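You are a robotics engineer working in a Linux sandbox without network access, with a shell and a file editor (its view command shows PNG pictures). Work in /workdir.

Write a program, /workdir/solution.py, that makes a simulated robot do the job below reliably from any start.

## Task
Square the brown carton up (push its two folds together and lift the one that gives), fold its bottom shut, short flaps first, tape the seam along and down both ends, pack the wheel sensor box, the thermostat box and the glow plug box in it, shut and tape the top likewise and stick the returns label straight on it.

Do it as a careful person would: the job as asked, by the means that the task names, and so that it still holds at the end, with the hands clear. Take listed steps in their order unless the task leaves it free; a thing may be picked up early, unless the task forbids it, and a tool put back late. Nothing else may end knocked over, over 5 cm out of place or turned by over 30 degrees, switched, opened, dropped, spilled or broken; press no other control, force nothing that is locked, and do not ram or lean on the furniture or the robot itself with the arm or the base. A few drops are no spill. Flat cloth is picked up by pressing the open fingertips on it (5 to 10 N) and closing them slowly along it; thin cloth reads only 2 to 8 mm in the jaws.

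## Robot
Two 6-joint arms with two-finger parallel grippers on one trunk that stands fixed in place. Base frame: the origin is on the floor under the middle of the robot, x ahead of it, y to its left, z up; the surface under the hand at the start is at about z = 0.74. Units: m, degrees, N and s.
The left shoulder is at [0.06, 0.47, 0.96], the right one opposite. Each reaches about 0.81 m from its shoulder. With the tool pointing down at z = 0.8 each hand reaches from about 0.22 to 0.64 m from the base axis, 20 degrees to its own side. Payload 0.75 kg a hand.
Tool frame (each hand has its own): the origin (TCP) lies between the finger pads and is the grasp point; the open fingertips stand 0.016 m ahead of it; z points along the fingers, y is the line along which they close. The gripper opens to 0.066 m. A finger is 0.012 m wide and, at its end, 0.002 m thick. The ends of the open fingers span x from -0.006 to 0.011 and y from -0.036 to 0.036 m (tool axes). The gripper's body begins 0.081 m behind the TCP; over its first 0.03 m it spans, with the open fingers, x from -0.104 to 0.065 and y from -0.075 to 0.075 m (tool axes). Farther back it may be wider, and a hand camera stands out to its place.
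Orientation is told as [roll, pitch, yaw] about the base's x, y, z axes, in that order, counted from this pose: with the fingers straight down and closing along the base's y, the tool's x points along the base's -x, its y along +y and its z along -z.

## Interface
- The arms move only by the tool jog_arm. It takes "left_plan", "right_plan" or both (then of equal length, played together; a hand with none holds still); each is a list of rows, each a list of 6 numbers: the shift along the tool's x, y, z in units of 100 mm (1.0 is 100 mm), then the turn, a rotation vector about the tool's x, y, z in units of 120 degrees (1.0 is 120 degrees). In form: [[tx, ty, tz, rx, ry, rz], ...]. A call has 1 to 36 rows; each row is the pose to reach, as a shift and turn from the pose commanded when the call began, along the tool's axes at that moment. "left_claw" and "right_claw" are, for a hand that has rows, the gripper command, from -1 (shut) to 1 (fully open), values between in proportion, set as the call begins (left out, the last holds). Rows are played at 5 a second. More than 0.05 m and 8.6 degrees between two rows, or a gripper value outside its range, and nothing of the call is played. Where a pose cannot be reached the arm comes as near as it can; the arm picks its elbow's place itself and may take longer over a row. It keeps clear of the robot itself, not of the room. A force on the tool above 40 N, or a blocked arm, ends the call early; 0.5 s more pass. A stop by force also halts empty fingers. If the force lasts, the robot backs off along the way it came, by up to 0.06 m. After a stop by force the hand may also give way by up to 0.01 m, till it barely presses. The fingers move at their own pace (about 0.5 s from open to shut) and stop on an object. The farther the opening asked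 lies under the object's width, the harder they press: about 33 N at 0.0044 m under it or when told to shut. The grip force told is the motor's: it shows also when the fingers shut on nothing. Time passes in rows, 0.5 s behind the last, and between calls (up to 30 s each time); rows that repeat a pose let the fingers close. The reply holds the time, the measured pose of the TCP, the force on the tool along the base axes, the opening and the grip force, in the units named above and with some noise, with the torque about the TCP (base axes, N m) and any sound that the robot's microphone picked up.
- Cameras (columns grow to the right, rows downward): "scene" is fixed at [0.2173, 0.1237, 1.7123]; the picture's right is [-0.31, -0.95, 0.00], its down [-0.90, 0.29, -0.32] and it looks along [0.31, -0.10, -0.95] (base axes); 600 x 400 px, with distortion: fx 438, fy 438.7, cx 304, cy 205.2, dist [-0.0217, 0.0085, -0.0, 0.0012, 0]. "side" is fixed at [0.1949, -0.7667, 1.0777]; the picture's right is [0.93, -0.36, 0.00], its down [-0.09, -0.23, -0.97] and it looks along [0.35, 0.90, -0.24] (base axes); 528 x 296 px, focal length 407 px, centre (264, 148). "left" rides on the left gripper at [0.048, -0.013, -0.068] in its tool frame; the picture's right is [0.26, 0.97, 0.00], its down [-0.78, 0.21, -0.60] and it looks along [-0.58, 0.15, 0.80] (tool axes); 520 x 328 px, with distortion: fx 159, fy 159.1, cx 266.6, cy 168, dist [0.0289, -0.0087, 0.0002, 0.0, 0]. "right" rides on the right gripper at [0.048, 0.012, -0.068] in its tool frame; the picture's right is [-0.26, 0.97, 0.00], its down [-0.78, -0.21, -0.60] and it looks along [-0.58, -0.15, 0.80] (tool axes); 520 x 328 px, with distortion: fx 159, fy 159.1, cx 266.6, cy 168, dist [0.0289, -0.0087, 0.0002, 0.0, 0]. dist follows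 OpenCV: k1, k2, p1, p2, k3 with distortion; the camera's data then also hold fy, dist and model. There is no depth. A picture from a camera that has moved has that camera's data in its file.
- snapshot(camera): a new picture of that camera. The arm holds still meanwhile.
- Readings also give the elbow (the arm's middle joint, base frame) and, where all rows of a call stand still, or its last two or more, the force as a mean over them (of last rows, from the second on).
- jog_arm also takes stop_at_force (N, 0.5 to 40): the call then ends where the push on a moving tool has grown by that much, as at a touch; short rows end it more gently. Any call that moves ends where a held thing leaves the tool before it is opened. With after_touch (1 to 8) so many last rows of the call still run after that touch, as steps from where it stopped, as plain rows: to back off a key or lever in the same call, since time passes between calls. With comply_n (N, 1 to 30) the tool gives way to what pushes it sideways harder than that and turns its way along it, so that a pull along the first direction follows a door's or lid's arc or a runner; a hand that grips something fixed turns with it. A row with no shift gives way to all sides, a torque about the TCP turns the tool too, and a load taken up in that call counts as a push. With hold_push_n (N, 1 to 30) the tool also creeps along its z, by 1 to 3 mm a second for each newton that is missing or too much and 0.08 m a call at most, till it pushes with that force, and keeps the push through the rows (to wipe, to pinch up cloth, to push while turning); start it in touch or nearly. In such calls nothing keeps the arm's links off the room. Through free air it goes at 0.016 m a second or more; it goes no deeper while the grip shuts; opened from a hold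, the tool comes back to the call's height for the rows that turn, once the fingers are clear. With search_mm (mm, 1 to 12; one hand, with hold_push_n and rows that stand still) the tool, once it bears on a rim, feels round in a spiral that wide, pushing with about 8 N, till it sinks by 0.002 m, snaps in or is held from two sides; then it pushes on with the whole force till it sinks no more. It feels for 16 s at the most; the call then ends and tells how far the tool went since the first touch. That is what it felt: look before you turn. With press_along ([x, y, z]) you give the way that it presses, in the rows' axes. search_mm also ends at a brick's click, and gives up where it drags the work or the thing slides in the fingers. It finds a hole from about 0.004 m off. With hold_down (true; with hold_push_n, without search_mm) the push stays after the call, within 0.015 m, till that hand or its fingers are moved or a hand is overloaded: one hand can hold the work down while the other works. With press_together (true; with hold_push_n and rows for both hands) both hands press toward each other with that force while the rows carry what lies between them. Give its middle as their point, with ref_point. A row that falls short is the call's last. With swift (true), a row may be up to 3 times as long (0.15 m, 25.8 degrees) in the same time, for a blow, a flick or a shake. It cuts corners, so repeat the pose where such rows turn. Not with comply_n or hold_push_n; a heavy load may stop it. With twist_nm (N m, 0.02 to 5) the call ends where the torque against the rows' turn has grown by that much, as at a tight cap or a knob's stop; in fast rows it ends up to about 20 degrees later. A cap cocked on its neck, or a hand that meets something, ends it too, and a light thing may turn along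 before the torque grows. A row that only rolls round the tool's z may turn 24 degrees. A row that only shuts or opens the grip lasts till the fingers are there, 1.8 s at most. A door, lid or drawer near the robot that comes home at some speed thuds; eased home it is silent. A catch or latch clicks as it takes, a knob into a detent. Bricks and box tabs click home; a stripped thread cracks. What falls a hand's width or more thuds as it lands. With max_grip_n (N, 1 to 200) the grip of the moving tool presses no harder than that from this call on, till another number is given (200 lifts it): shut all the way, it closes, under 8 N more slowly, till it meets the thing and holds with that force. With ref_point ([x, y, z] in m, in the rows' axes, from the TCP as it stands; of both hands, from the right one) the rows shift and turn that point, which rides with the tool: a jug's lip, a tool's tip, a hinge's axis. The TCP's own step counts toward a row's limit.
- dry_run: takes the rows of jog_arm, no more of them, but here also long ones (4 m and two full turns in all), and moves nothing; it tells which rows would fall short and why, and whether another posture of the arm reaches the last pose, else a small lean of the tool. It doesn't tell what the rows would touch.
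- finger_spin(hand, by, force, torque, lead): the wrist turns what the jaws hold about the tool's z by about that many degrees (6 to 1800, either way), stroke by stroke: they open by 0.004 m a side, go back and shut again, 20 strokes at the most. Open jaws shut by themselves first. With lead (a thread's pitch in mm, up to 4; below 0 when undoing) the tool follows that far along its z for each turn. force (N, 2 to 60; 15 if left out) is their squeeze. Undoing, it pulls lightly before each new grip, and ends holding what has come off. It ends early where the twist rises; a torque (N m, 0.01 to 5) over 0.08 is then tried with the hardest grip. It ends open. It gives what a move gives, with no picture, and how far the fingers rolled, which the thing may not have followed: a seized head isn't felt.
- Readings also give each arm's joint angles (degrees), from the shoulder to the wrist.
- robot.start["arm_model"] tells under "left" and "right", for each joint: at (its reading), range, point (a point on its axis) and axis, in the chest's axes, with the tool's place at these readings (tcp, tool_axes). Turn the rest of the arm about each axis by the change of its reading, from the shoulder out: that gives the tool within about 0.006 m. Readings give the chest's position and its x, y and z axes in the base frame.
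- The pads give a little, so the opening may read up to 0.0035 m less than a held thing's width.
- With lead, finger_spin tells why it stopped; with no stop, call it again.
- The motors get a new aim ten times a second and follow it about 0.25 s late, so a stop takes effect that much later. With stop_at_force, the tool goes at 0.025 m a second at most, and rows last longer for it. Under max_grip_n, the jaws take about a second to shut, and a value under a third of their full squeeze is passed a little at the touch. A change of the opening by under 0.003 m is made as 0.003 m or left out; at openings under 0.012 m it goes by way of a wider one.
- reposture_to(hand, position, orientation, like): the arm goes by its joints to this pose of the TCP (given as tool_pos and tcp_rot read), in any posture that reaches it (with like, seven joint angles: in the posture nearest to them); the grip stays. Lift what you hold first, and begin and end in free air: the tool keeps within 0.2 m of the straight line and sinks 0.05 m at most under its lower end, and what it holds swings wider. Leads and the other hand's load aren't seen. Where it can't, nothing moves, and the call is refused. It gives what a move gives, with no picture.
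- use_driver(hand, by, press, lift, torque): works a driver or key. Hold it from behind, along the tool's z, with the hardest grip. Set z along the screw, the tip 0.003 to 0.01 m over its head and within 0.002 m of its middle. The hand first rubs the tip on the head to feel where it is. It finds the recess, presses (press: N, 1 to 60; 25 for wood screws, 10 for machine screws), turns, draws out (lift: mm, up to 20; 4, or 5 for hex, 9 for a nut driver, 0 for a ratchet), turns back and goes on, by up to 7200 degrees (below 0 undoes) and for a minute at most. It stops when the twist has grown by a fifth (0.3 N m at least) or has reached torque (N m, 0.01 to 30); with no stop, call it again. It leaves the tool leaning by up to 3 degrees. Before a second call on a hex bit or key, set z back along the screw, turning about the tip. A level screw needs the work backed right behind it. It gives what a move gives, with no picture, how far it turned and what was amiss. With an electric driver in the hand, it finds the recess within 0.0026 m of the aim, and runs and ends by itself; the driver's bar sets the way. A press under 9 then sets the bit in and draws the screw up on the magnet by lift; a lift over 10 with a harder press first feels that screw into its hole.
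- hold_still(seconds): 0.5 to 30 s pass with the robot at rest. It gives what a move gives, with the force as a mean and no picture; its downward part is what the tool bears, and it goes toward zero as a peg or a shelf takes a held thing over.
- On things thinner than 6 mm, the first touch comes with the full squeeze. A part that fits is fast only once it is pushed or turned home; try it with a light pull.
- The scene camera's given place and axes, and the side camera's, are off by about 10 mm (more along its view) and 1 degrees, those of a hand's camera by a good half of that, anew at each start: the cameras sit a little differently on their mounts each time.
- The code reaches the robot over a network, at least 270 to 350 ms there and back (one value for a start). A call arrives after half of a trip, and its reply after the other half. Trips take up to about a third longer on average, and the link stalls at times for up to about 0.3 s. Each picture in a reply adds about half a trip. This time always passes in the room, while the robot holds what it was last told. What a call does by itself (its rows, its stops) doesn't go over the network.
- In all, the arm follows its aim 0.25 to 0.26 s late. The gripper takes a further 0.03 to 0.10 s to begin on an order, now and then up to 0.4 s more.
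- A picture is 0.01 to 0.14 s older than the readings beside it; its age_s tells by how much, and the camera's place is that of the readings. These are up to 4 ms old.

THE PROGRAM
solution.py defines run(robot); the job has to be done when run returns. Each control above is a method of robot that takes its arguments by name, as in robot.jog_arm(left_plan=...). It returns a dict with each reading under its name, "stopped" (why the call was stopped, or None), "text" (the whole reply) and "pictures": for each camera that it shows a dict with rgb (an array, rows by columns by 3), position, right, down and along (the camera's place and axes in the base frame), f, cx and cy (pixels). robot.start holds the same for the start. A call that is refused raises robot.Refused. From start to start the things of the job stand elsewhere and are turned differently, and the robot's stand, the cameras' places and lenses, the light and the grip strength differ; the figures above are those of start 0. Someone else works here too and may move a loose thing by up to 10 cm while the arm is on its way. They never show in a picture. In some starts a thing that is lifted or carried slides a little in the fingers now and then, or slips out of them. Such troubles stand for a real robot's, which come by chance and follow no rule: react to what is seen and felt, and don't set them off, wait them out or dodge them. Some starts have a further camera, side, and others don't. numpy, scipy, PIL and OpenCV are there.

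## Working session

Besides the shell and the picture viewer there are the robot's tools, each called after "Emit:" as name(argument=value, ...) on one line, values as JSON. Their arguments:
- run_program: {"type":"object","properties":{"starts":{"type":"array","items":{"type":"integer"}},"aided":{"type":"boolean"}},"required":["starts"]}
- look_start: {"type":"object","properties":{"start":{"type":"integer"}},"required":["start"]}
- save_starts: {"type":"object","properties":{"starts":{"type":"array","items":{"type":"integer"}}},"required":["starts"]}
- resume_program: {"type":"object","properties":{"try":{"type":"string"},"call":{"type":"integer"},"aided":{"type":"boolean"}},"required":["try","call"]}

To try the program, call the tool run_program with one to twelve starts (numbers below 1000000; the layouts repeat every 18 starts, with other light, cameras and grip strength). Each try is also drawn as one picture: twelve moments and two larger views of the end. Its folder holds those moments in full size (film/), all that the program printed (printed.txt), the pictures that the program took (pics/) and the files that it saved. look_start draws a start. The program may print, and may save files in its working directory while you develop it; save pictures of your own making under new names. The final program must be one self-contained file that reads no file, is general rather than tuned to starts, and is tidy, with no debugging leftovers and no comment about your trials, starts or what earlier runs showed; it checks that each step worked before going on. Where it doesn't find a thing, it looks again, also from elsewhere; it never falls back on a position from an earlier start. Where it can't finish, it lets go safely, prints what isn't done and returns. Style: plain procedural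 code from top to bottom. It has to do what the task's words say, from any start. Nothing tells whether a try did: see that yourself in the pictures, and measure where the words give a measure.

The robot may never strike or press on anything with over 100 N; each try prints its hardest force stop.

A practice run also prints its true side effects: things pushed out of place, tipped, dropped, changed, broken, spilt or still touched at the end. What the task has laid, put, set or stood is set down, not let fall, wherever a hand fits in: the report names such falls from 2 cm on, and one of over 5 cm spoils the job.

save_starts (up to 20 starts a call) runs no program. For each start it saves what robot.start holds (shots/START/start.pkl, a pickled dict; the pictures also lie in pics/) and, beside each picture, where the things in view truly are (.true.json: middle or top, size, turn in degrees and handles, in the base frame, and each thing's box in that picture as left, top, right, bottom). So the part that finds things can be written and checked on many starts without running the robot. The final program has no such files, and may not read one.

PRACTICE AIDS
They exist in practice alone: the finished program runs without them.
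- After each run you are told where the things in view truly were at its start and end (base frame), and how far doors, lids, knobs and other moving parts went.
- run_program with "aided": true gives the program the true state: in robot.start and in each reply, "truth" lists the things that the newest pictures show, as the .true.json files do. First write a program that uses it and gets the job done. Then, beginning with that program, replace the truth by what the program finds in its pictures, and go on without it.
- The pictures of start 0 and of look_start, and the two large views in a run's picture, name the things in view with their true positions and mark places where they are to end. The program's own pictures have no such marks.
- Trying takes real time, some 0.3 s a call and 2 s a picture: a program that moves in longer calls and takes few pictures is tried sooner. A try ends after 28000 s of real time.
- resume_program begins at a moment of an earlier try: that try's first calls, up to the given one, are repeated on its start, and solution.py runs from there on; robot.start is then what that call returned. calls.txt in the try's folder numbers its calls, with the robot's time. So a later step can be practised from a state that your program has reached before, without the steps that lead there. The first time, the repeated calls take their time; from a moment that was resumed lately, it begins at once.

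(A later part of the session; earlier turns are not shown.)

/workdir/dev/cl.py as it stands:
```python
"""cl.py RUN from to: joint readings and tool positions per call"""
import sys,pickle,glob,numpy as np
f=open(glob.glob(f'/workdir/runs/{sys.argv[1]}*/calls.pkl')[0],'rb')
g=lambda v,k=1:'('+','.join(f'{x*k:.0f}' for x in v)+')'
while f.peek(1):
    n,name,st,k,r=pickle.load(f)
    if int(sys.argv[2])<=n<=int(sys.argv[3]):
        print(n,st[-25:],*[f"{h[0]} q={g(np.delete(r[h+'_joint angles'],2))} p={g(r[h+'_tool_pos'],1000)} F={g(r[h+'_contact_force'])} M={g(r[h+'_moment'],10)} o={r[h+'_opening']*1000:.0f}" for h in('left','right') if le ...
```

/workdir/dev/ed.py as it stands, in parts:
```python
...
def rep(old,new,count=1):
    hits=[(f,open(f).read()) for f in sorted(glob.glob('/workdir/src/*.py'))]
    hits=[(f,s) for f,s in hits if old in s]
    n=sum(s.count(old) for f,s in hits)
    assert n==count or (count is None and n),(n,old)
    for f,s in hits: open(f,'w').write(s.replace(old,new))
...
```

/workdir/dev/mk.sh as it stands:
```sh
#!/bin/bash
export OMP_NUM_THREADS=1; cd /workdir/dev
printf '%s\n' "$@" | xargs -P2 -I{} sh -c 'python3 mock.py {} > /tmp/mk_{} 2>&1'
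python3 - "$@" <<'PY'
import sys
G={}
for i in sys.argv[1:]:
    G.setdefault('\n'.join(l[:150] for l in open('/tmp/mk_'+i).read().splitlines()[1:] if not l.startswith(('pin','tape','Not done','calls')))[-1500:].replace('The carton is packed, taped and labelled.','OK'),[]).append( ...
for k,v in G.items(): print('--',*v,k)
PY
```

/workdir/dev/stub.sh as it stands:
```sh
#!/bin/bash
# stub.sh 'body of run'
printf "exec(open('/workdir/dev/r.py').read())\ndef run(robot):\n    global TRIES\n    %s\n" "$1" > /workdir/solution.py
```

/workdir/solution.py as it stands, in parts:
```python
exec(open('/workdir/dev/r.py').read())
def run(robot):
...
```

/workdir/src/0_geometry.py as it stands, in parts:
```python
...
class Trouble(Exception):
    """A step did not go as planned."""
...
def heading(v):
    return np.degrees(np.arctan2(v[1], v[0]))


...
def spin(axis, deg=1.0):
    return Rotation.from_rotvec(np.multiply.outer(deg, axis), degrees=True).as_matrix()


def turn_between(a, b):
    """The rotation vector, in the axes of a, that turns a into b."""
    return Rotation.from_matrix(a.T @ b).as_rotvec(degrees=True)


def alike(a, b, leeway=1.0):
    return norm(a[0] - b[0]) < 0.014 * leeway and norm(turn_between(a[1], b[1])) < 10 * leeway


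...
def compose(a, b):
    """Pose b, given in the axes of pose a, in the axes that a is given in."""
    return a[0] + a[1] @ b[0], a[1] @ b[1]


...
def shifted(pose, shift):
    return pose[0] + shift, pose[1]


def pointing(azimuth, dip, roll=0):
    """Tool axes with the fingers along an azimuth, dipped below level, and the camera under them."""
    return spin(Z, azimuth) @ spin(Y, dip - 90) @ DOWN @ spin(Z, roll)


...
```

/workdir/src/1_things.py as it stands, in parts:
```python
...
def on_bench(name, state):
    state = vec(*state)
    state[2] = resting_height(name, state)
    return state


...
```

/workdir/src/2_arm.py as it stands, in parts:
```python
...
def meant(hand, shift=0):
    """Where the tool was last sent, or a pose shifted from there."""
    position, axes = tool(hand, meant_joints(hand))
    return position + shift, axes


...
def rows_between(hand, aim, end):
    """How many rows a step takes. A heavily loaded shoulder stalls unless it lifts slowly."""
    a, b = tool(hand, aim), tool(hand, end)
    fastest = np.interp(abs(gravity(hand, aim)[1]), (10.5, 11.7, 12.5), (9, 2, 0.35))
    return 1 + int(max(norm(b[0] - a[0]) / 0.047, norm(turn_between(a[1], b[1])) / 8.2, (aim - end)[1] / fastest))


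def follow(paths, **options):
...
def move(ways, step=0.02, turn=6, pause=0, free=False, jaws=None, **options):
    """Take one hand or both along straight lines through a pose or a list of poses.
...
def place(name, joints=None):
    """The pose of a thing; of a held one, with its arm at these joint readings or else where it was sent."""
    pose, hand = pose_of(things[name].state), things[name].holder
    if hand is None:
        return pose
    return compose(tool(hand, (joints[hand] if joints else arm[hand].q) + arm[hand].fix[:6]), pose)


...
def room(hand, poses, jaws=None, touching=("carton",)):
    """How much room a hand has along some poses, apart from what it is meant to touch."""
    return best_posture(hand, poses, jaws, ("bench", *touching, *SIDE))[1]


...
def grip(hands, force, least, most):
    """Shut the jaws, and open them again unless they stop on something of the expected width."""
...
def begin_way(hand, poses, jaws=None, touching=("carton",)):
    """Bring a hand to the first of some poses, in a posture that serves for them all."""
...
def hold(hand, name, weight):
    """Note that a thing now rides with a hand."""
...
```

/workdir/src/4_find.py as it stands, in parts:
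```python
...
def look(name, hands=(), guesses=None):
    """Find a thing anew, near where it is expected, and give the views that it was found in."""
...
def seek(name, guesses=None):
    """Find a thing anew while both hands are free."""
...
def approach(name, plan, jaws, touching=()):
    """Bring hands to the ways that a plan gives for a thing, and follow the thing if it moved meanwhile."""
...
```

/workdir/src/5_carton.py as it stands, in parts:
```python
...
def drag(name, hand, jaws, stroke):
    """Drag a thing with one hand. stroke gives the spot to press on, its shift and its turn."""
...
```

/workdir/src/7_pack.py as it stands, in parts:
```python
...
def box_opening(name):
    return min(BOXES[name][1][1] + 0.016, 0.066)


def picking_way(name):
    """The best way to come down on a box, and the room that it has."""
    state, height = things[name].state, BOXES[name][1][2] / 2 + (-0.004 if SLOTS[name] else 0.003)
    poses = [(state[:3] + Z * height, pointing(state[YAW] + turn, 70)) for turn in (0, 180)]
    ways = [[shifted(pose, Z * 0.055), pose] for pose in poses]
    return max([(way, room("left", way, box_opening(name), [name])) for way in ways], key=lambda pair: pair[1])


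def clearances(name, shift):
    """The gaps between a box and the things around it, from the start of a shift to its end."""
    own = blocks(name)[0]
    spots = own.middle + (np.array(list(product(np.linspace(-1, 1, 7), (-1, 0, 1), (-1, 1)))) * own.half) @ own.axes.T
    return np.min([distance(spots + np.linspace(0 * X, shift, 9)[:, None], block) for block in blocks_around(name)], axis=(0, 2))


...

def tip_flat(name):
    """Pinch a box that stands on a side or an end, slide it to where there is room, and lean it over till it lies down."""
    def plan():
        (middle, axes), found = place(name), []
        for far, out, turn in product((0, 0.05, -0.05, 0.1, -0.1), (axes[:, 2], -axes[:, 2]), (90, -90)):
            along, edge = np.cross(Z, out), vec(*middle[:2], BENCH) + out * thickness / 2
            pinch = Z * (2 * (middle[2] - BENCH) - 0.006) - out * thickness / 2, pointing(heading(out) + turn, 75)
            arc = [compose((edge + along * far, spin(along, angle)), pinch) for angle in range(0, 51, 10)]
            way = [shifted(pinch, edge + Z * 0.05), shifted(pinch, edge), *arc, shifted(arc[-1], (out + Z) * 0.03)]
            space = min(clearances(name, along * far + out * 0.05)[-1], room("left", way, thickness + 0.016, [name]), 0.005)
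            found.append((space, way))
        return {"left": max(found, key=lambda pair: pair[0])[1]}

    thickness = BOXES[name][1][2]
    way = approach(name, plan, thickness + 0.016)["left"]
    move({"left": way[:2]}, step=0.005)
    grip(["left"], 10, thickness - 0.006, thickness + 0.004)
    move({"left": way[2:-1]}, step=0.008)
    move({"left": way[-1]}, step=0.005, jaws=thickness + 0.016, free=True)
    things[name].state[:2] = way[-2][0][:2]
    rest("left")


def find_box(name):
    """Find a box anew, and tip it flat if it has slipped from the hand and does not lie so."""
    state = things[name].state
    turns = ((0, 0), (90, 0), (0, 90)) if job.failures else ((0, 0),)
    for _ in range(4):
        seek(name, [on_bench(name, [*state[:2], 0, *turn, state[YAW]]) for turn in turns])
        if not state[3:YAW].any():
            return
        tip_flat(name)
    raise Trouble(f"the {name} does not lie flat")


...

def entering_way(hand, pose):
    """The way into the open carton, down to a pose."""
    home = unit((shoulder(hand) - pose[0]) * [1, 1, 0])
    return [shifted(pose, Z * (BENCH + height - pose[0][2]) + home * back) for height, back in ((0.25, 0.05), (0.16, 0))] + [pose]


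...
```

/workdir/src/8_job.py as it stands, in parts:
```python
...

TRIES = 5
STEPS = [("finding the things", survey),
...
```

```bash
cd /workdir && cat dev/ed.py && python3 - <<'EOF'
import sys
sys.path.insert(0,'/workdir/dev')
f='src/7_pack.py'
s=open(f).read()
a=s.index('def tip_flat(name):'); b=s.index('def entering_way')
new='''def box_states(name):
    """How a box may rest: flat, or after trouble, as it may have slipped from the hand, also on a side or an end."""
    state = things[name].state
    turns = ((0, 0), (90, 0), (0, 90)) if job.failures else ((0, 0),)
    return [on_bench(name, [*state[:2], 0, *turn, state[YAW]]) for turn in turns]


def lies_flat(name):
    return not things[name].state[3:YAW].any()


def tip_flat(name):
    """Pinch a box that stands on a side or an end, slide it to where there is room, and lean it over till it lies down."""
    def plan():
        (middle, axes), found = place(name), []
        for far, out, turn in product((0, 0.05, -0.05, 0.1, -0.1), (axes[:, 2], -axes[:, 2]), (90, -90)):
            along, edge = np.cross(Z, out), vec(*middle[:2], BENCH) + out * thickness / 2
            pinch = Z * (2 * (middle[2] - BENCH) - 0.006) - out * thickness / 2, pointing(heading(out) + turn, 75)
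            arc = [compose((edge + along * far, spin(along, angle)), pinch) for angle in range(0, 51, 10)]
            way = [shifted(pinch, edge + Z * 0.05), shifted(pinch, edge), *arc, shifted(arc[-1], (out + Z) * 0.03)]
            space = min(clearances(name, along * far + out * 0.05)[-1], room("left", way, thickness + 0.016, [name]), 0.005)
            found.append((space, way))
        return {"left": max(found, key=lambda pair: pair[0])[1]}

    thickness = BOXES[name][1][2]
    begin_way("left", plan()["left"][:1], thickness + 0.016, [name])
    look(name, ["left"], box_states(name))
    if lies_flat(name):
        return
    way = approach(name, plan, thickness + 0.016)["left"]
    move({"left": way[:2]}, step=0.005)
    grip(["left"], 10, thickness - 0.006, thickness + 0.004)
    move({"left": way[2:-1]}, step=0.008)
    move({"left": way[-1]}, step=0.005, jaws=thickness + 0.016, free=True)
    things[name].state[:2] = way[-2][0][:2]


def take_box(name):
    """Take a box off the bench, after tipping it flat or dragging it free if need be."""
    for _ in range(7):
        way, space = picking_way(name)
        if not lies_flat(name):
            tip_flat(name)
        elif space < 0.001:
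            drag(name, "left", 0.015, partial(freeing_stroke, name))
        else:
            begin_way("left", way, box_opening(name), [name])
        look(name, ["left"], box_states(name))
        way, space = picking_way(name)
        if lies_flat(name) and space > -0.001 and alike(way[0], meant("left")):
            move({"left": way}, step=0.005, jaws=box_opening(name), stop_at_force=22 + 4 * job.failures)
            grip(["left"], 14, BOXES[name][1][1] - 0.006, BOXES[name][1][1] + 0.004)
            hold("left", name, 1)
            move({"left": shifted(way[0], Z * 0.02)}, free=True)
            return
    raise Trouble(f"the {name} cannot be taken")


'''
s=s[:a]+new+s[b:]
s=s.replace("        find_box(name)\n","        seek(name, box_states(name))\n")
open(f,'w').write(s)
EOF
ls runs | tail -15; sed -n 1,12p runs/099_start264/calls.txt; grep -n "Trouble" runs/099_start264/log.txt | head; cat solution.py
```

```text
import glob
def rep(old,new,count=1):
    hits=[(f,open(f).read()) for f in sorted(glob.glob('/workdir/src/*.py'))]
    hits=[(f,s) for f,s in hits if old in s]
    n=sum(s.count(old) for f,s in hits)
    assert n==count or (count is None and n),(n,old)
    for f,s in hits: open(f,'w').write(s.replace(old,new))
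def func(name,new):
    """replace a top-level function"""
    import re
    for f in sorted(glob.glob('/workdir/src/*.py')):
        s=open(f).read();m=re.search(rf'^def {name}\(.*?(?=^\n\n\S|\Z)',s,re.S|re.M)
        if m:
            open(f,'w').write(s[:m.start()]+(new.strip('\n')+'\n'+s[m.end():] if new else s[m.end()+2:]));return
    raise KeyError(name)
099_start258
099_start261
099_start263
099_start264
099_start265
099_start266
099_start267
099_start268
103_start268
104_start264
105_start258
106_start264
107_start264
108_start264
109_start264
1 3.1 s jog_arm
2 7.4 s jog_arm
3 7.7 s snapshot
4 19.4 s jog_arm
5 19.8 s snapshot
6 25.6 s jog_arm
7 26.0 s snapshot
8 28.1 s jog_arm
9 28.4 s snapshot
10 32.2 s jog_arm
11 33.5 s reposture_to
12 36.2 s jog_arm
234:[283] Trouble while packing the wheel sensor box: stopped in row 1 (left hand): the held thing left the tool; the commanded pose is now the measured one.
248:[298] Trouble while packing the wheel sensor box: stopped in row 9 (left hand): the held thing left the tool; the commanded pose is now the measured one.
266:[316] Trouble while packing the wheel sensor box: the wheel sensor box is not seen where it should be.
283:[333] Trouble while packing the wheel sensor box: the wheel sensor box is not seen where it should be.
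exec(open('/workdir/dev/r.py').read())
def run(robot):
    global TRIES
    retry(robot,'099_start264','t294',6,9)
```

Emit:
resume_program(try="099_start264", call=294, aided=true)

```text
start 264: the program ran to its end; ended at 814 s after 35 calls; force stops 0; side effects: returns sensor is still touched; picture: runs/110_start264/film.png
truly, at the start (base frame, m): wheel sensor box middle [0.428, 0.38, 0.758], turned -163.0 degrees; brown carton inside top [0.435, 0.065, 0.828], turned -90.0 degrees; thermostat box middle [0.455, 0.254, 0.76], turned 81.0 degrees; glow plug box middle [0.575, 0.259, 0.754], turned -76.0 degrees; returns label middle [0.405, -0.33, 0.815], turned -90.0 degrees; brown carton back bottom flap middle [0.386, -0.105, 0.752], turned to 0.0 degrees (shut 90.0, open 0.0); brown carton right bottom flap middle [0.39, -0.14, 0.745], turned to -0.0 degrees (shut 90.0, open 0.0); brown carton back wall middle [0.48, -0.105, 0.752], turned to 178.0 degrees (shut 90.0, open 0.0); brown carton front bottom flap middle [0.386, 0.065, 0.742], turned to 0.0 degrees (shut 90.0, open 0.0); brown carton left bottom flap middle [0.39, 0.1, 0.749], turned to 0.0 degrees (shut 90.0, open 0.0); label feeder middle [0.431, -0.33, 0.777], turned -90.0 degrees; brown carton back top flap middle [0.574, -0.105, 0.752], turned to 0.0 degrees (shut 90.0, open 0.0); brown carton left wall middle [0.48, 0.1, 0.749], turned to 2.0 degrees (shut 90.0, open 0.0); brown carton front top flap middle [0.574, 0.065, 0.742], turned to 0.0 degrees (shut 90.0, open 0.0); brown carton left top flap middle [0.57, 0.1, 0.749], turned to 0.0 degrees (shut 90.0, open 0.0)
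truly, at the end (base frame, m): brown carton middle [0.505, 0.002, 0.792], turned -54.0 degrees; wheel sensor box middle [0.233, 0.468, 0.977], turned 0.0 degrees; brown carton inside top [0.435, -0.049, 0.748], turned -54.0 degrees; thermostat box middle [0.448, 0.311, 0.76], turned 91.0 degrees; glow plug box middle [0.582, 0.32, 0.754], turned -82.0 degrees; returns label middle [0.405, -0.33, 0.815], turned -90.0 degrees; label feeder middle [0.431, -0.33, 0.777], turned -90.0 degrees; brown carton back top flap middle [0.368, -0.105, 0.886], turned to 0.4 degrees (shut 90.0, open 0.0); brown carton right top flap middle [0.508, -0.15, 0.882], turned to 0.4 degrees (shut 90.0, open 0.0); brown carton back wall middle [0.368, -0.105, 0.792], turned to 91.9 degrees (shut 90.0, open 0.0)
truly, parts that move: brown carton back bottom flap turns from 90 (shut) to 0 (open) degrees: 0 at the start, 0 to 90.2 on the way, 90.2 at the end; brown carton right bottom flap turns from 90 (shut) to 0 (open) degrees: -0 at the start, -0 to 89.9 on the way, 89.9 at the end; brown carton back wall turns from 90 (shut) to 0 (open) degrees: 178 at the start, 91.9 to 178 on the way, 91.9 at the end; brown carton front bottom flap turns from 90 (shut) to 0 (open) degrees: 0 at the start, 0 to 90.1 on the way, 90.1 at the end; brown carton left bottom flap turns from 90 (shut) to 0 (open) degrees: 0 at the start, 0 to 89.9 on the way, 89.9 at the end; brown carton back top flap turns from 90 (shut) to 0 (open) degrees: 0 at the start, 0 to 0.4 on the way, 0.4 at the end; brown carton left wall turns from 90 (shut) to 0 (open) degrees: 2 at the start, 2 to 88.1 on the way, 88.1 at the end; brown carton front top flap turns from 90 (shut) to 0 (open) degrees: 0 at the start, 0 to 0.5 on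 the way, 0.5 at the end
[312] Trouble while packing the wheel sensor box: a move fell short.
[322] Trouble while packing the wheel sensor box: there is no way to get at the wheel sensor box.
[328] Trouble while packing the wheel sensor box: there is no way to get at the wheel sensor box.
```

```bash
cd /workdir && cut -c1-330 runs/110_start264/log.txt | head -50; ls runs/110_start264
```

```text
[295]   . back_off:42
[296] look carton s 0.82 (437,-48,792) 0 360 36 88 90/90/90/90 1/0/-1/0 | true (437,-51,792) 0 360 36 88 90/?/90/90 1/0/0/1 1s
[297] look wheel sensor box s 0.81 (526,270,766) 73 | true-est (-0,-3,0) yaw -1 tilt 90 2s
[298]   . pack:219>take_box:83>tip_flat:66>set_jaws:367 lF=(-2,1,-1) o=52.2
[299]   . pack:219>take_box:83>tip_flat:66>travel:360>swing:182 lF=(-10,2,0) o=52.2
[301] look wheel sensor box sl 0.79 (526,269,766) 72 | true-est (-0,-2,0) yaw -0 tilt 90 3s
[302]   . pack:219>take_box:83>tip_flat:70>approach:122>travel:360>swing:182 lF=(0,-1,1) o=52.2
[303]   . pack:219>take_box:83>tip_flat:70>approach:122>travel:360>swing:179
[304]   . pack:219>take_box:83>tip_flat:70>approach:122>travel:360>swing:182 lF=(-1,-0,1) o=52.2
[306] look wheel sensor box sl 0.73 (526,269,766) 72 | true-est (-0,-2,0) yaw -0 tilt 90 1s
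[307]   . pack:219>take_box:83>tip_flat:71 lF=(0,-0,3) o=52.2
[308]   . pack:219>take_box:83>tip_flat:72>grip:373>set_jaws:367 lF=(-8,2,4) o=35.4
[309]   . pack:219>take_box:83>tip_flat:73 lF=(7,-3,-7) o=35.4 left hand out of reach, approached as far as the arm can: row 21 (row 21: the arm can't take that pose from this posture; short by 0.002 m and 7.0 degrees)
[309] raised at pack:219>take_box:83>tip_flat:73
[309] == cp t309 t=779
[312] state (437,-48,792) 0 360 36 88 90/90/90/90 1/0/-1/0 | true (437,-51,792) 0 360 36 88 90/90/90/90 1/?/0/1
[312] Trouble while packing the wheel sensor box: a move fell short.
[313]   . back_off:42
[314] look carton s 0.80 (437,-48,792) 0 360 36 88 90/90/90/90 1/-1/-1/0 | true (437,-51,792) 0 360 36 88 90/90/90/90 1/?/0/1 1s
[315] look wheel sensor box s FAIL (526,269,766) 72 | true-est (-46,-91,6) yaw 1 tilt 56 3s
[316]   . pack:215>seek:112>hunt:92>rest:395>travel:360>swing:182 lF=(6,-3,-4) o=35.5
[317]   . pack:215>seek:112>hunt:92>rest:395>travel:360>swing:179
[318]   . pack:215>seek:112>hunt:92>rest:395>travel:360>swing:182 lF=(5,-1,-0) o=35.5
[319] look wheel sensor box s 0.56 (237,658,758) -9 | true-est (-4,-190,219) yaw 9 tilt 91 3s
[319] raised at pack:219>take_box:85>drag:73>approach:120>plan:69>freeing_stroke:38
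[319] == cp t319 t=796
[322] state (437,-48,792) 0 360 36 88 90/90/90/90 1/-1/-1/0 | true (436,-52,792) 0 360 36 88 ?/?/?/? ?/0/0/?
[322] Trouble while packing the wheel sensor box: there is no way to get at the wheel sensor box.
[323]   . back_off:42
[324] look carton s 0.81 (437,-48,792) 0 360 36 88 90/90/90/90 1/-1/-1/0 | true (436,-52,792) 0 360 36 88 ?/?/?/? ?/0/0/? 1s
[325] look wheel sensor box s 0.57 (236,658,758) -9 | true-est (-3,-190,219) yaw 9 tilt 90 3s
[325] raised at pack:219>take_box:85>drag:73>approach:120>plan:69>freeing_stroke:38
[325] == cp t325 t=804
[328] state (437,-48,792) 0 360 36 88 90/90/90/90 1/-1/-1/0 | true (436,-52,792) 0 360 36 88 ?/?/?/? ?/0/0/?
[328] Trouble while packing the wheel sensor box: there is no way to get at the wheel sensor box.
[329]   . back_off:42
calls.pkl
calls.txt
cp_t309.pkl
cp_t319.pkl
cp_t325.pkl
film
film.png
log.txt
pics
printed.txt
s296_scene.pkl
s296_scene.png
s297_scene.pkl
s297_scene.png
s300_scene.pkl
s300_scene.png
s301_left.pkl
s301_left.png
s305_scene.pkl
s305_scene.png
s306_left.pkl
s306_left.png
s310_scene.pkl
s310_scene.png
s311_left.pkl
s311_left.png
s312_right.pkl
s312_right.png
s314_scene.pkl
s314_scene.png
s315_scene.pkl
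s315_scene.png
s319_scene.pkl
s319_scene.png
s320_scene.pkl
s320_scene.png
s321_left.pkl
s321_left.png
s322_right.pkl
s322_right.png
s324_scene.pkl
s324_scene.png
s325_scene.pkl
s325_scene.png
s326_scene.pkl
s326_scene.png
s327_left.pkl
s327_left.png
s328_right.pkl
s328_right.png
solution.py
```

```bash
cd /workdir && cat dev/h.py | head -80; python3 dev/cl.py 110 307 309
```

```text
"""dev harness: executes src/*.py in this namespace, adds truth helpers"""
import glob,pickle,os,sys,copy,traceback,time
for _f in sorted(glob.glob('/workdir/src/*.py')): exec(compile(open(_f).read(),_f,'exec'))
np.set_printoptions(precision=4,suppress=True,linewidth=200)
V=vec
D=SimpleNamespace(n=0,truth={},seen=[],mock=False,robot=None)
def fmt(v,k=1000): return '('+','.join(f'{x*k:.0f}' for x in v)+')'
def dump():
    return dict(tints={c:(np.median(t,0),len(t)) for c,t in tints.items()},n=D.n,truth=D.truth,seen=D.seen,now={k:v for k,v in link.now.items() if k not in('pictures','truth')},arm=arm,scene_fix=scene_fix,
        things={k:{**vars(t),'shape':None} for k,t in things.items()},job=globals().get('job'))
def restore(st):
    D.n=st['n'];link.now.update(st['now']);D.truth=st['truth'];D.seen=st['seen'];arm.update(st['arm']);scene_fix[:]=st['scene_fix'];things.clear()
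    for k,t in st['things'].items(): things[k]=SimpleNamespace(**{'home':getattr(st.get('job'),'gun_home',None) if k=='gun' else None,**t,'shape':SHAPES[k]})
    for h in SIDE:
        if isinstance(arm[h].aim,tuple): arm[h].aim=posture_near(h,arm[h].aim,arm[h].q)
    for c in tints:
        m,n=st.get('tints',{}).get(c,(BROWN,1));tints[c]=[m]*min(n,2000)
    if st.get('job'): vars(job).update(vars(st['job']))
class Still:
    def __init__(s,pic): s.pic=pic
    def snapshot(s,camera): return dict(pictures={camera:s.pic},text='')
def load(f,state=False,shrink=1):
    """a saved snapshot as a view"""
    d=pickle.load(open(f[:-4]+'.pkl','rb'));keep=link.robot
    if state: restore(d)
    link.now.update(d.get('now') or d['r']);pic={**d['pic'],'rgb':cv2.imread(f[:-4]+'.png')[:,:,::-1]}
    link.robot=Still(pic);v=snapshot(f[:-4].split('_')[-1],shrink);link.robot=keep;v.rgb=cv2.resize(pic['rgb'],v.lab.shape[1::-1],interpolation=cv2.INTER_AREA);v.name=f[-14:-4];v.truth=d['truth'];return v
def draw(v,names=None,sc=1,crop=None):
    im=cv2.resize((v.rgb[:,:,::-1]+(1-v.free[...,None])*V(40,0,0)).clip(0,255).astype(np.uint8),None,fx=sc,fy=sc,interpolation=cv2.INTER_CUBIC);P=[]
    for n in names or things:
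        m=match(v,n,2)
        for p,b in zip((m.pixels+.5)*sc-.5,m.belief): P.append(p);cv2.circle(im,(int(p[0]*8),int(p[1]*8)),6,(0,255,0) if b>.5 else (255,0,255),-1,cv2.LINE_AA,3)
    if crop:
        c=(np.min(P,0)+np.max(P,0))/2 if P else V(*im.shape[1::-1])/2;im=cv2.getRectSubPix(im,crop,tuple(c.round()+.5))
    cv2.putText(im,v.name,(3,12),0,.4,(0,255,255),1);return im
def sheet(ims,cols=3,out='/workdir/v/a.png'):
    h=max(i.shape[0] for i in ims);w=max(i.shape[1] for i in ims);M=np.zeros((-(-len(ims)//cols)*h,cols*w,3),np.uint8)
    for k,i in enumerate(ims): M[k//cols*h:k//cols*h+i.shape[0],k%cols*w:k%cols*w+i.shape[1]]=i
    cv2.imwrite(out,M)
def why(hand,poses,all=False):
    q=None;L=[]
    for i,p in enumerate(poses):
        ps=postures(hand,p)
        if not ps: L.append((-1,i,'out of reach',fmt(p[0]),round(norm(p[0]-p[1]@LINKS[5]-shoulder(hand)),3)));continue
        q=ps[0] if q is None else posture_near(hand,p,q)
        N=gapnames();g=gaps(hand,q[None])[0]+[n.startswith(('carton','bench','other')) for n in N]
        L.append((min(g.min(),min((q-LOW).min()-4,(HIGH-q).min()-4,q[2]-22,abs(q[4])-5)/100),i,fmt(p[0]),fmt(q,1),N[g.argmin()],round(g.min(),3)))
    for l in L if all else [min(L)]: print('  ',*l[1:])
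def gapnames(): return [n+str(i) for n in [*FIXTURES,*[n for n in things if not things[n].holder]] for i,b in enumerate(blocks(n))]+['trunk','base','other']
def true_state(truth,like):
    """carton state from a truth list (nan where unseen)"""
    T={t['name']:t for t in truth};s=np.full(15,np.nan)
    W=[n for n in T if n.endswith(' wall')];F=[n for n in T if 'flap' in n and('front' in n or 'back' in n)]
    for i,(e,f) in enumerate(product(('bottom','top'),('left','right','back','front'))): s[7+i]=T.get(f'brown carton {f} {e} flap',{}).get('now',np.nan)
    if W: s[6]=a=T[W[0]]['now'] if 'back' not in W[0] else 180-T[W[0]]['now']
    if W and F:
        u=-unit(V(*T[W[0]]['axis']));n=F[0];d=unit(V(*T[n]['axis']))*(1 if ('front' in n)==('bottom' in n) else -1)
        e=unit(np.cross(u,d));d=np.cross(e,u);C=[V(*T[n]['centre'])+k*(e*(.0018+.085*sin(a))-d*.085*cos(a)) for n,k in(('brown carton',1),('brown carton back wall',-1)) if n in T]
        C+=[V(*T[n]['centre'])-k*(d*(.12+.0018*sin(a))+e*.0018*cos(a)) for n,k in(('brown carton left wall',1),('brown carton right wall',-1)) if n in T]
        s[:3]=np.mean(C,0);s[5]=heading(d)-90;s[3]=np.degrees(np.arcsin(d[2]));l=u@spin(Z,s[5]);s[4]=np.degrees(np.arctan2(l[0],l[2]))
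        s[4:6]=like[4:6]+wrap(s[4:6]-like[4:6])
    return s
def fs(s): return (fmt(s[:3])+' '+' '.join(f'{x+.01:.0f}' for x in s[3:7])+' '+' '.join('/'.join(f'{x+.01:.0f}' for x in s[k]) for k in FLAPS.values())).replace('nan','?').replace('-0','0')
307 9>take_box:83>tip_flat:71 l q=(17,43,78,-160,-62,82) p=(519,264,793) F=(0,-0,3) M=(1,2,-1) o=52
308 :72>grip:373>set_jaws:367 l q=(17,43,79,-160,-61,82) p=(519,264,791) F=(-8,2,4) M=(0,-3,1) o=35
309 9>take_box:83>tip_flat:73 l q=(33,29,114,-89,-7,14) p=(465,182,792) F=(7,-3,-7) M=(-2,1,-2) o=35
```

```bash
cd /workdir && python3 - <<'EOF'
import sys
sys.path.insert(0,'/workdir/dev')
from ed import *
rep('''            space = min(clearances(name, along * far + out * 0.05)[-1], room("left", way, thickness + 0.016, [name]), 0.005)
            found.append((space, way))
''','''            clear = clearances(name, along * far + out * 0.05)[-1]
            found.append((min(2.5 * clear, room("left", way, thickness + 0.016, [name])), way))
''')
rep('''    move({"left": way[2:-1]}, step=0.008)
    move({"left": way[-1]}, step=0.005, jaws=thickness + 0.016, free=True)
    things[name].state[:2] = way[-2][0][:2]
''','''    try:
        move({"left": way[2:-1]}, step=0.008)
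    finally:
        things[name].state[:2] = meant("left")[0][:2]
        move({"left": meant("left", way[-1][0] - way[-2][0])}, step=0.005, jaws=thickness + 0.016, free=True)
''')
EOF
```

```text
(no output)
```

Emit:
resume_program(try="099_start264", call=294, aided=true)

```text
start 264: the program ran to its end; ended at 1068 s after 119 calls; force stops 0; side effects: none; picture: runs/111_start264/film.png
truly, at the start (base frame, m): wheel sensor box middle [0.428, 0.38, 0.758], turned -163.0 degrees; brown carton inside top [0.435, 0.065, 0.828], turned -90.0 degrees; thermostat box middle [0.455, 0.254, 0.76], turned 81.0 degrees; glow plug box middle [0.575, 0.259, 0.754], turned -76.0 degrees; returns label middle [0.405, -0.33, 0.815], turned -90.0 degrees; brown carton back bottom flap middle [0.386, -0.105, 0.752], turned to 0.0 degrees (shut 90.0, open 0.0); brown carton right bottom flap middle [0.39, -0.14, 0.745], turned to -0.0 degrees (shut 90.0, open 0.0); brown carton back wall middle [0.48, -0.105, 0.752], turned to 178.0 degrees (shut 90.0, open 0.0); brown carton front bottom flap middle [0.386, 0.065, 0.742], turned to 0.0 degrees (shut 90.0, open 0.0); brown carton left bottom flap middle [0.39, 0.1, 0.749], turned to 0.0 degrees (shut 90.0, open 0.0); label feeder middle [0.431, -0.33, 0.777], turned -90.0 degrees; brown carton back top flap middle [0.574, -0.105, 0.752], turned to 0.0 degrees (shut 90.0, open 0.0); brown carton left wall middle [0.48, 0.1, 0.749], turned to 2.0 degrees (shut 90.0, open 0.0); brown carton front top flap middle [0.574, 0.065, 0.742], turned to 0.0 degrees (shut 90.0, open 0.0); brown carton left top flap middle [0.57, 0.1, 0.749], turned to 0.0 degrees (shut 90.0, open 0.0)
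truly, at the end (base frame, m): brown carton middle [0.519, 0.006, 0.792], turned -57.0 degrees; wheel sensor box middle [0.4, -0.075, 0.765], turned -57.0 degrees; brown carton inside top [0.446, -0.042, 0.748], turned -57.0 degrees; thermostat box middle [0.491, -0.012, 0.765], turned 124.0 degrees; glow plug box middle [0.446, -0.047, 0.761], turned -57.0 degrees; returns label middle [0.405, -0.33, 0.815], turned -90.0 degrees; brown carton left top flap middle [0.381, 0.057, 0.882], turned to 0.5 degrees (shut 90.0, open 0.0); brown carton front top flap middle [0.519, 0.006, 0.886], turned to -0.5 degrees (shut 90.0, open 0.0); brown carton back top flap middle [0.376, -0.094, 0.886], turned to -1.3 degrees (shut 90.0, open 0.0); brown carton left wall middle [0.381, 0.058, 0.792], turned to 88.1 degrees (shut 90.0, open 0.0); brown carton right top flap middle [0.514, -0.146, 0.882], turned to 0.4 degrees (shut 90.0, open 0.0); brown carton back wall middle [0.377, -0.094, 0.792], turned to 91.9 degrees (shut 90.0, open 0.0); brown carton left bottom flap middle [0.406, 0.022, 0.745], turned to 89.8 degrees (shut 90.0, open 0.0); brown carton front bottom flap middle [0.483, -0.018, 0.742], turned to 90.1 degrees (shut 90.0, open 0.0); brown carton back bottom flap middle [0.413, -0.07, 0.742], turned to 90.1 degrees (shut 90.0, open 0.0); brown carton right wall middle [0.514, -0.146, 0.792], turned to 88.1 degrees (shut 90.0, open 0.0)
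truly, parts that move: brown carton back bottom flap turns from 90 (shut) to 0 (open) degrees: 0 at the start, 0 to 90.2 on the way, 90.1 at the end; brown carton right bottom flap turns from 90 (shut) to 0 (open) degrees: -0 at the start, -0 to 89.9 on the way, 89.8 at the end; brown carton back wall turns from 90 (shut) to 0 (open) degrees: 178 at the start, 91.9 to 178 on the way, 91.9 at the end; brown carton front bottom flap turns from 90 (shut) to 0 (open) degrees: 0 at the start, 0 to 90.1 on the way, 90.1 at the end; brown carton left bottom flap turns from 90 (shut) to 0 (open) degrees: 0 at the start, 0 to 89.9 on the way, 89.8 at the end; brown carton back top flap turns from 90 (shut) to 0 (open) degrees: 0 at the start, -1.3 to 0.4 on the way, -1.3 at the end; brown carton left wall turns from 90 (shut) to 0 (open) degrees: 2 at the start, 2 to 88.1 on the way, 88.1 at the end; brown carton front top flap turns from 90 (shut) to 0 (open) degrees: 0 at the start, -0.5 to 0.5 on the way, -0.5 at the end
[313] Trouble while packing the wheel sensor box: a move fell short.
[413] The carton is packed, taped and labelled.
```

```bash
cd /workdir && cut -c1-300 runs/111_start264/log.txt | sed -n 10,32p; python3 dev/cl.py 111 307 310
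```

```text
[306] look wheel sensor box sl 0.73 (526,269,766) 72 | true-est (-0,-2,0) yaw -0 tilt 90 1s
[307]   . pack:221>take_box:85>tip_flat:71 lF=(1,-0,2) o=52.2
[308]   . pack:221>take_box:85>tip_flat:72>grip:373>set_jaws:367 lF=(1,0,4) o=35.4
[309]   . pack:221>take_box:85>tip_flat:74 lF=(6,-3,-7) o=35.4 left hand out of reach, approached as far as the arm can: row 21 (row 21: the arm can't take that pose from this posture; short by 0.002 m and 7.0 degrees)
[310]   . pack:221>take_box:85>tip_flat:77 lF=(7,-3,-4) o=52.4
[310] raised at pack:221>take_box:85>tip_flat:74
[310] == cp t310 t=782
[313] state (437,-48,792) 0 360 36 88 90/90/90/90 1/0/-1/0 | true (437,-51,792) 0 360 36 88 90/90/90/90 1/?/0/1
[313] Trouble while packing the wheel sensor box: a move fell short.
[314]   . back_off:42
[315] look carton s 0.82 (437,-48,792) 0 360 36 88 90/90/90/90 1/-1/-1/0 | true (437,-51,792) 0 360 36 88 90/90/90/90 1/?/0/1 1s
[316] look wheel sensor box s 0.68 (499,176,766) 72 | true-est (-1,-3,0) yaw -0 tilt 90 3s
[317]   . pack:221>take_box:85>tip_flat:66>travel:360>swing:182 lF=(-10,4,1) o=52.4
[319] look wheel sensor box ls 0.79 (499,176,766) 72 | true-est (-1,-3,0) yaw -0 tilt 90 2s
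[320]   . pack:221>take_box:85>tip_flat:70>approach:122>travel:360>swing:182 lF=(-10,5,-0) o=52.4
[322] look wheel sensor box ls 0.78 (499,176,766) 72 | true-est (-1,-3,0) yaw 0 tilt 90 1s
[323]   . pack:221>take_box:85>tip_flat:71 lF=(-2,1,3) o=52.4
[324]   . pack:221>take_box:85>tip_flat:72>grip:373>set_jaws:367 lF=(4,-2,4) o=35.4
[325]   . pack:221>take_box:85>tip_flat:74 lF=(2,0,2) o=35.4
[326]   . pack:221>take_box:85>tip_flat:77 lF=(5,-2,-8) o=52.4
[328] look wheel sensor box sl 0.79 (458,191,758) 66 | true-est (-1,-3,0) yaw 1 tilt 0 3s
[329]   . pack:221>take_box:89>withdraw:352 lF=(3,-4,-5) o=52.4
[330]   . pack:221>take_box:89>set_jaws:367 lF=(4,-4,-4) o=66.0
307 1>take_box:85>tip_flat:71 l q=(17,43,79,-160,-61,81) p=(519,264,794) F=(1,-0,2) M=(0,2,-1) o=52
308 :72>grip:373>set_jaws:367 l q=(18,43,79,-160,-61,81) p=(519,264,792) F=(1,0,4) M=(-1,2,-0) o=35
309 1>take_box:85>tip_flat:74 l q=(32,29,114,-86,-8,11) p=(464,182,794) F=(6,-3,-7) M=(-2,1,-2) o=35
310 1>take_box:85>tip_flat:77 l q=(34,19,121,-96,-6,22) p=(439,187,841) F=(7,-3,-4) M=(-1,1,-1) o=52
```

```bash
cd /workdir && python3 - <<'EOF'
import sys
sys.path.insert(0,'/workdir/dev')
from ed import *
rep('''    return 1 + int(max(norm(b[0] - a[0]) / 0.047, norm(turn_between(a[1], b[1])) / 8.2, (aim - end)[1] / fastest))
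''','''    return 1 + int(max(norm(b[0] - a[0]) / 0.047, norm(turn_between(a[1], b[1])) / 8.2,
                       abs(aim - end).max() / 12, (aim - end)[1] / fastest))
''')
EOF
dev/stub.sh "retry(robot,'099_start264','t294',6,7)"
```

```text
(no output)
```

Emit:
resume_program(try="099_start264", call=294, aided=true)

```text
start 264: the program ran to its end; ended at 865 s after 53 calls; force stops 0; side effects: none; picture: runs/112_start264/film.png
truly, at the start (base frame, m): wheel sensor box middle [0.428, 0.38, 0.758], turned -163.0 degrees; brown carton inside top [0.435, 0.065, 0.828], turned -90.0 degrees; thermostat box middle [0.455, 0.254, 0.76], turned 81.0 degrees; glow plug box middle [0.575, 0.259, 0.754], turned -76.0 degrees; returns label middle [0.405, -0.33, 0.815], turned -90.0 degrees; brown carton back bottom flap middle [0.386, -0.105, 0.752], turned to 0.0 degrees (shut 90.0, open 0.0); brown carton right bottom flap middle [0.39, -0.14, 0.745], turned to -0.0 degrees (shut 90.0, open 0.0); brown carton back wall middle [0.48, -0.105, 0.752], turned to 178.0 degrees (shut 90.0, open 0.0); brown carton front bottom flap middle [0.386, 0.065, 0.742], turned to 0.0 degrees (shut 90.0, open 0.0); brown carton left bottom flap middle [0.39, 0.1, 0.749], turned to 0.0 degrees (shut 90.0, open 0.0); label feeder middle [0.431, -0.33, 0.777], turned -90.0 degrees; brown carton back top flap middle [0.574, -0.105, 0.752], turned to 0.0 degrees (shut 90.0, open 0.0); brown carton left wall middle [0.48, 0.1, 0.749], turned to 2.0 degrees (shut 90.0, open 0.0); brown carton front top flap middle [0.574, 0.065, 0.742], turned to 0.0 degrees (shut 90.0, open 0.0); brown carton left top flap middle [0.57, 0.1, 0.749], turned to 0.0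 degrees (shut 90.0, open 0.0)
truly, at the end (base frame, m): brown carton middle [0.505, 0.002, 0.792], turned -54.0 degrees; wheel sensor box middle [0.405, -0.067, 0.765], turned -52.0 degrees; brown carton inside top [0.435, -0.049, 0.748], turned -54.0 degrees; thermostat box middle [0.448, 0.311, 0.76], turned 91.0 degrees; glow plug box middle [0.582, 0.32, 0.754], turned -82.0 degrees; returns label middle [0.405, -0.33, 0.815], turned -90.0 degrees; brown carton left top flap middle [0.365, 0.047, 0.882], turned to 0.5 degrees (shut 90.0, open 0.0); brown carton back top flap middle [0.369, -0.104, 0.886], turned to 0.4 degrees (shut 90.0, open 0.0); brown carton front top flap middle [0.506, 0.003, 0.886], turned to -0.9 degrees (shut 90.0, open 0.0); brown carton left wall middle [0.365, 0.047, 0.792], turned to 88.1 degrees (shut 90.0, open 0.0); brown carton right top flap middle [0.509, -0.149, 0.882], turned to 0.4 degrees (shut 90.0, open 0.0); brown carton back wall middle [0.368, -0.105, 0.792], turned to 91.9 degrees (shut 90.0, open 0.0); brown carton left bottom flap middle [0.391, 0.013, 0.746], turned to 89.9 degrees (shut 90.0, open 0.0); brown carton front bottom flap middle [0.47, -0.023, 0.742], turned to 90.1 degrees (shut 90.0, open 0.0); brown carton back bottom flap middle [0.403, -0.079, 0.742], turned to 90.2 degrees (shut 90.0, open 0.0); brown carton right wall middle [0.509, -0.15, 0.792], turned to 88.1 degrees (shut 90.0, open 0.0)
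truly, parts that move: brown carton back bottom flap turns from 90 (shut) to 0 (open) degrees: 0 at the start, 0 to 90.2 on the way, 90.2 at the end; brown carton right bottom flap turns from 90 (shut) to 0 (open) degrees: -0 at the start, -0 to 89.9 on the way, 89.9 at the end; brown carton back wall turns from 90 (shut) to 0 (open) degrees: 178 at the start, 91.9 to 178 on the way, 91.9 at the end; brown carton front bottom flap turns from 90 (shut) to 0 (open) degrees: 0 at the start, 0 to 90.1 on the way, 90.1 at the end; brown carton left bottom flap turns from 90 (shut) to 0 (open) degrees: 0 at the start, 0 to 89.9 on the way, 89.9 at the end; brown carton back top flap turns from 90 (shut) to 0 (open) degrees: 0 at the start, 0 to 0.4 on the way, 0.4 at the end; brown carton left wall turns from 90 (shut) to 0 (open) degrees: 2 at the start, 2 to 88.1 on the way, 88.1 at the end; brown carton front top flap turns from 90 (shut) to 0 (open) degrees: 0 at the start, -0.9 to 0.5 on the way, -0.9 at the end
[325] Trouble while packing the wheel sensor box: stopped in row 4 (left hand): the held thing left the tool; the commanded pose is now 
[347] The carton is packed, taped and labelled.
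```

```bash
cd /workdir && dev/mk.sh 0 3
```

```text
-- 0 3 OK
```

```bash
cd /workdir && grep -h "left the tool" runs/*/log.txt | grep " \. " | cut -c1-200; grep -l "left the tool" runs/*/log.txt | xargs -n1 dirname | xargs -n1 basename | tr '\n' ' '; cut -c1-250 runs/112_start264/log.txt | sed -n 14,30p
```

```text
[292]   . pack:188>take_box:65 lF=(-0,-0,0) o=31.7 stopped in row 4 (left hand): the held thing left the tool; the commanded pose is now the measured one
[381]   . pack:188>take_box:65 lF=(1,1,1) o=18.9 stopped in row 4 (left hand): the held thing left the tool; the commanded pose is now the measured one
[279]   . pack:188>take_box:65 lF=(2,-0,2) o=0.0 stopped in row 4 (left hand): the held thing left the tool; the commanded pose is now the measured one
[351]   . pack:188>take_box:65 lF=(-1,1,-1) o=4.7 stopped in row 4 (left hand): the held thing left the tool; the commanded pose is now the measured one
[279]   . pack:192>put_in:168>approach:119>travel:355>swing:181 lF=(-2,-1,-1) o=0.4 stopped in row 1 (left hand): the held thing left the tool; the commanded pose is now the measured one
[294]   . pack:192>put_in:168>approach:119>travel:355>swing:181 lF=(4,-0,2) o=0.0 stopped in row 9 (left hand): the held thing left the tool; the commanded pose is now the measured one
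[293]   . pack:190>take_box:65 lF=(0,0,-0) o=11.8 stopped in row 4 (left hand): the held thing left the tool; the commanded pose is now the measured one
[478]   . seal:251>put_gun_back:120>swing:181 rF=(0,-1,0) o=0.0 stopped in row 7 (right hand): the held thing left the tool; the commanded pose is now the measured one
[318]   . pack:214>take_box:89 lF=(3,-1,2) o=21.6 stopped in row 4 (left hand): the held thing left the tool; the commanded pose is now the measured one
[322]   . pack:221>take_box:96 lF=(-2,1,-1) o=0.0 stopped in row 4 (left hand): the held thing left the tool; the commanded pose is now the measured one
096_start209 096_start212 099_start264 099_start267 099_start268 109_start264 112_start264 [310]   . pack:221>take_box:85>tip_flat:77 lF=(5,-3,-6) o=52.4
[312] look wheel sensor box sl 0.79 (458,188,758) 71 | true-est (-1,-3,0) yaw 1 tilt 0 2s
[313]   . pack:221>take_box:89>withdraw:353 lF=(4,-5,-7) o=52.4
[314]   . pack:221>take_box:89>set_jaws:368 lF=(3,-3,-6) o=66.0
[315]   . pack:221>take_box:89>travel:361>swing:183 lF=(-6,4,1) o=66.0
[316]   . pack:221>take_box:89>travel:361>swing:180
[317]   . pack:221>take_box:89>travel:361>swing:183 lF=(-8,4,1) o=66.0
[319] look wheel sensor box sl 0.79 (458,188,758) 71 | true-est (-1,-3,0) yaw 1 tilt 0 2s
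[320]   . pack:221>take_box:93 lF=(-0,-0,3) o=66.0
[321]   . pack:221>take_box:94>grip:374>set_jaws:368 lF=(-2,0,4) o=51.2
[322]   . pack:221>take_box:96 lF=(-2,1,-1) o=0.0 stopped in row 4 (left hand): the held thing left the tool; the commanded pose is now the measured one
[322] raised at pack:221>take_box:96
[322] == cp t322 t=810
[325] state (437,-48,792) 0 360 36 88 90/90/90/90 1/0/-1/0 | true (437,-51,792) 0 360 36 88 90/90/90/90 1/?/0/1
[325] Trouble while packing the wheel sensor box: stopped in row 4 (left hand): the held thing left the tool; the commanded pose is now the measured one.
[326]   . back_off:42
[327] look carton s 0.80 (437,-48,792) 0 360 36 88 90/90/90/90 0/-1/-1/0 | true (437,-51,792) 0 360 36 88 90/90/90/90 1/?/0/1 1s
```

```bash
cd /workdir && python3 - <<'EOF'
import sys
sys.path.insert(0,'/workdir/dev')
from ed import *
rep('stop_at_force=22 + 4 * job.failures','stop_at_force=22 + 3 * job.failures')
rep('TRIES = 5','TRIES = 7')
EOF
dev/stub.sh 'go(robot,tries=5)'
```

```text
(no output)
```

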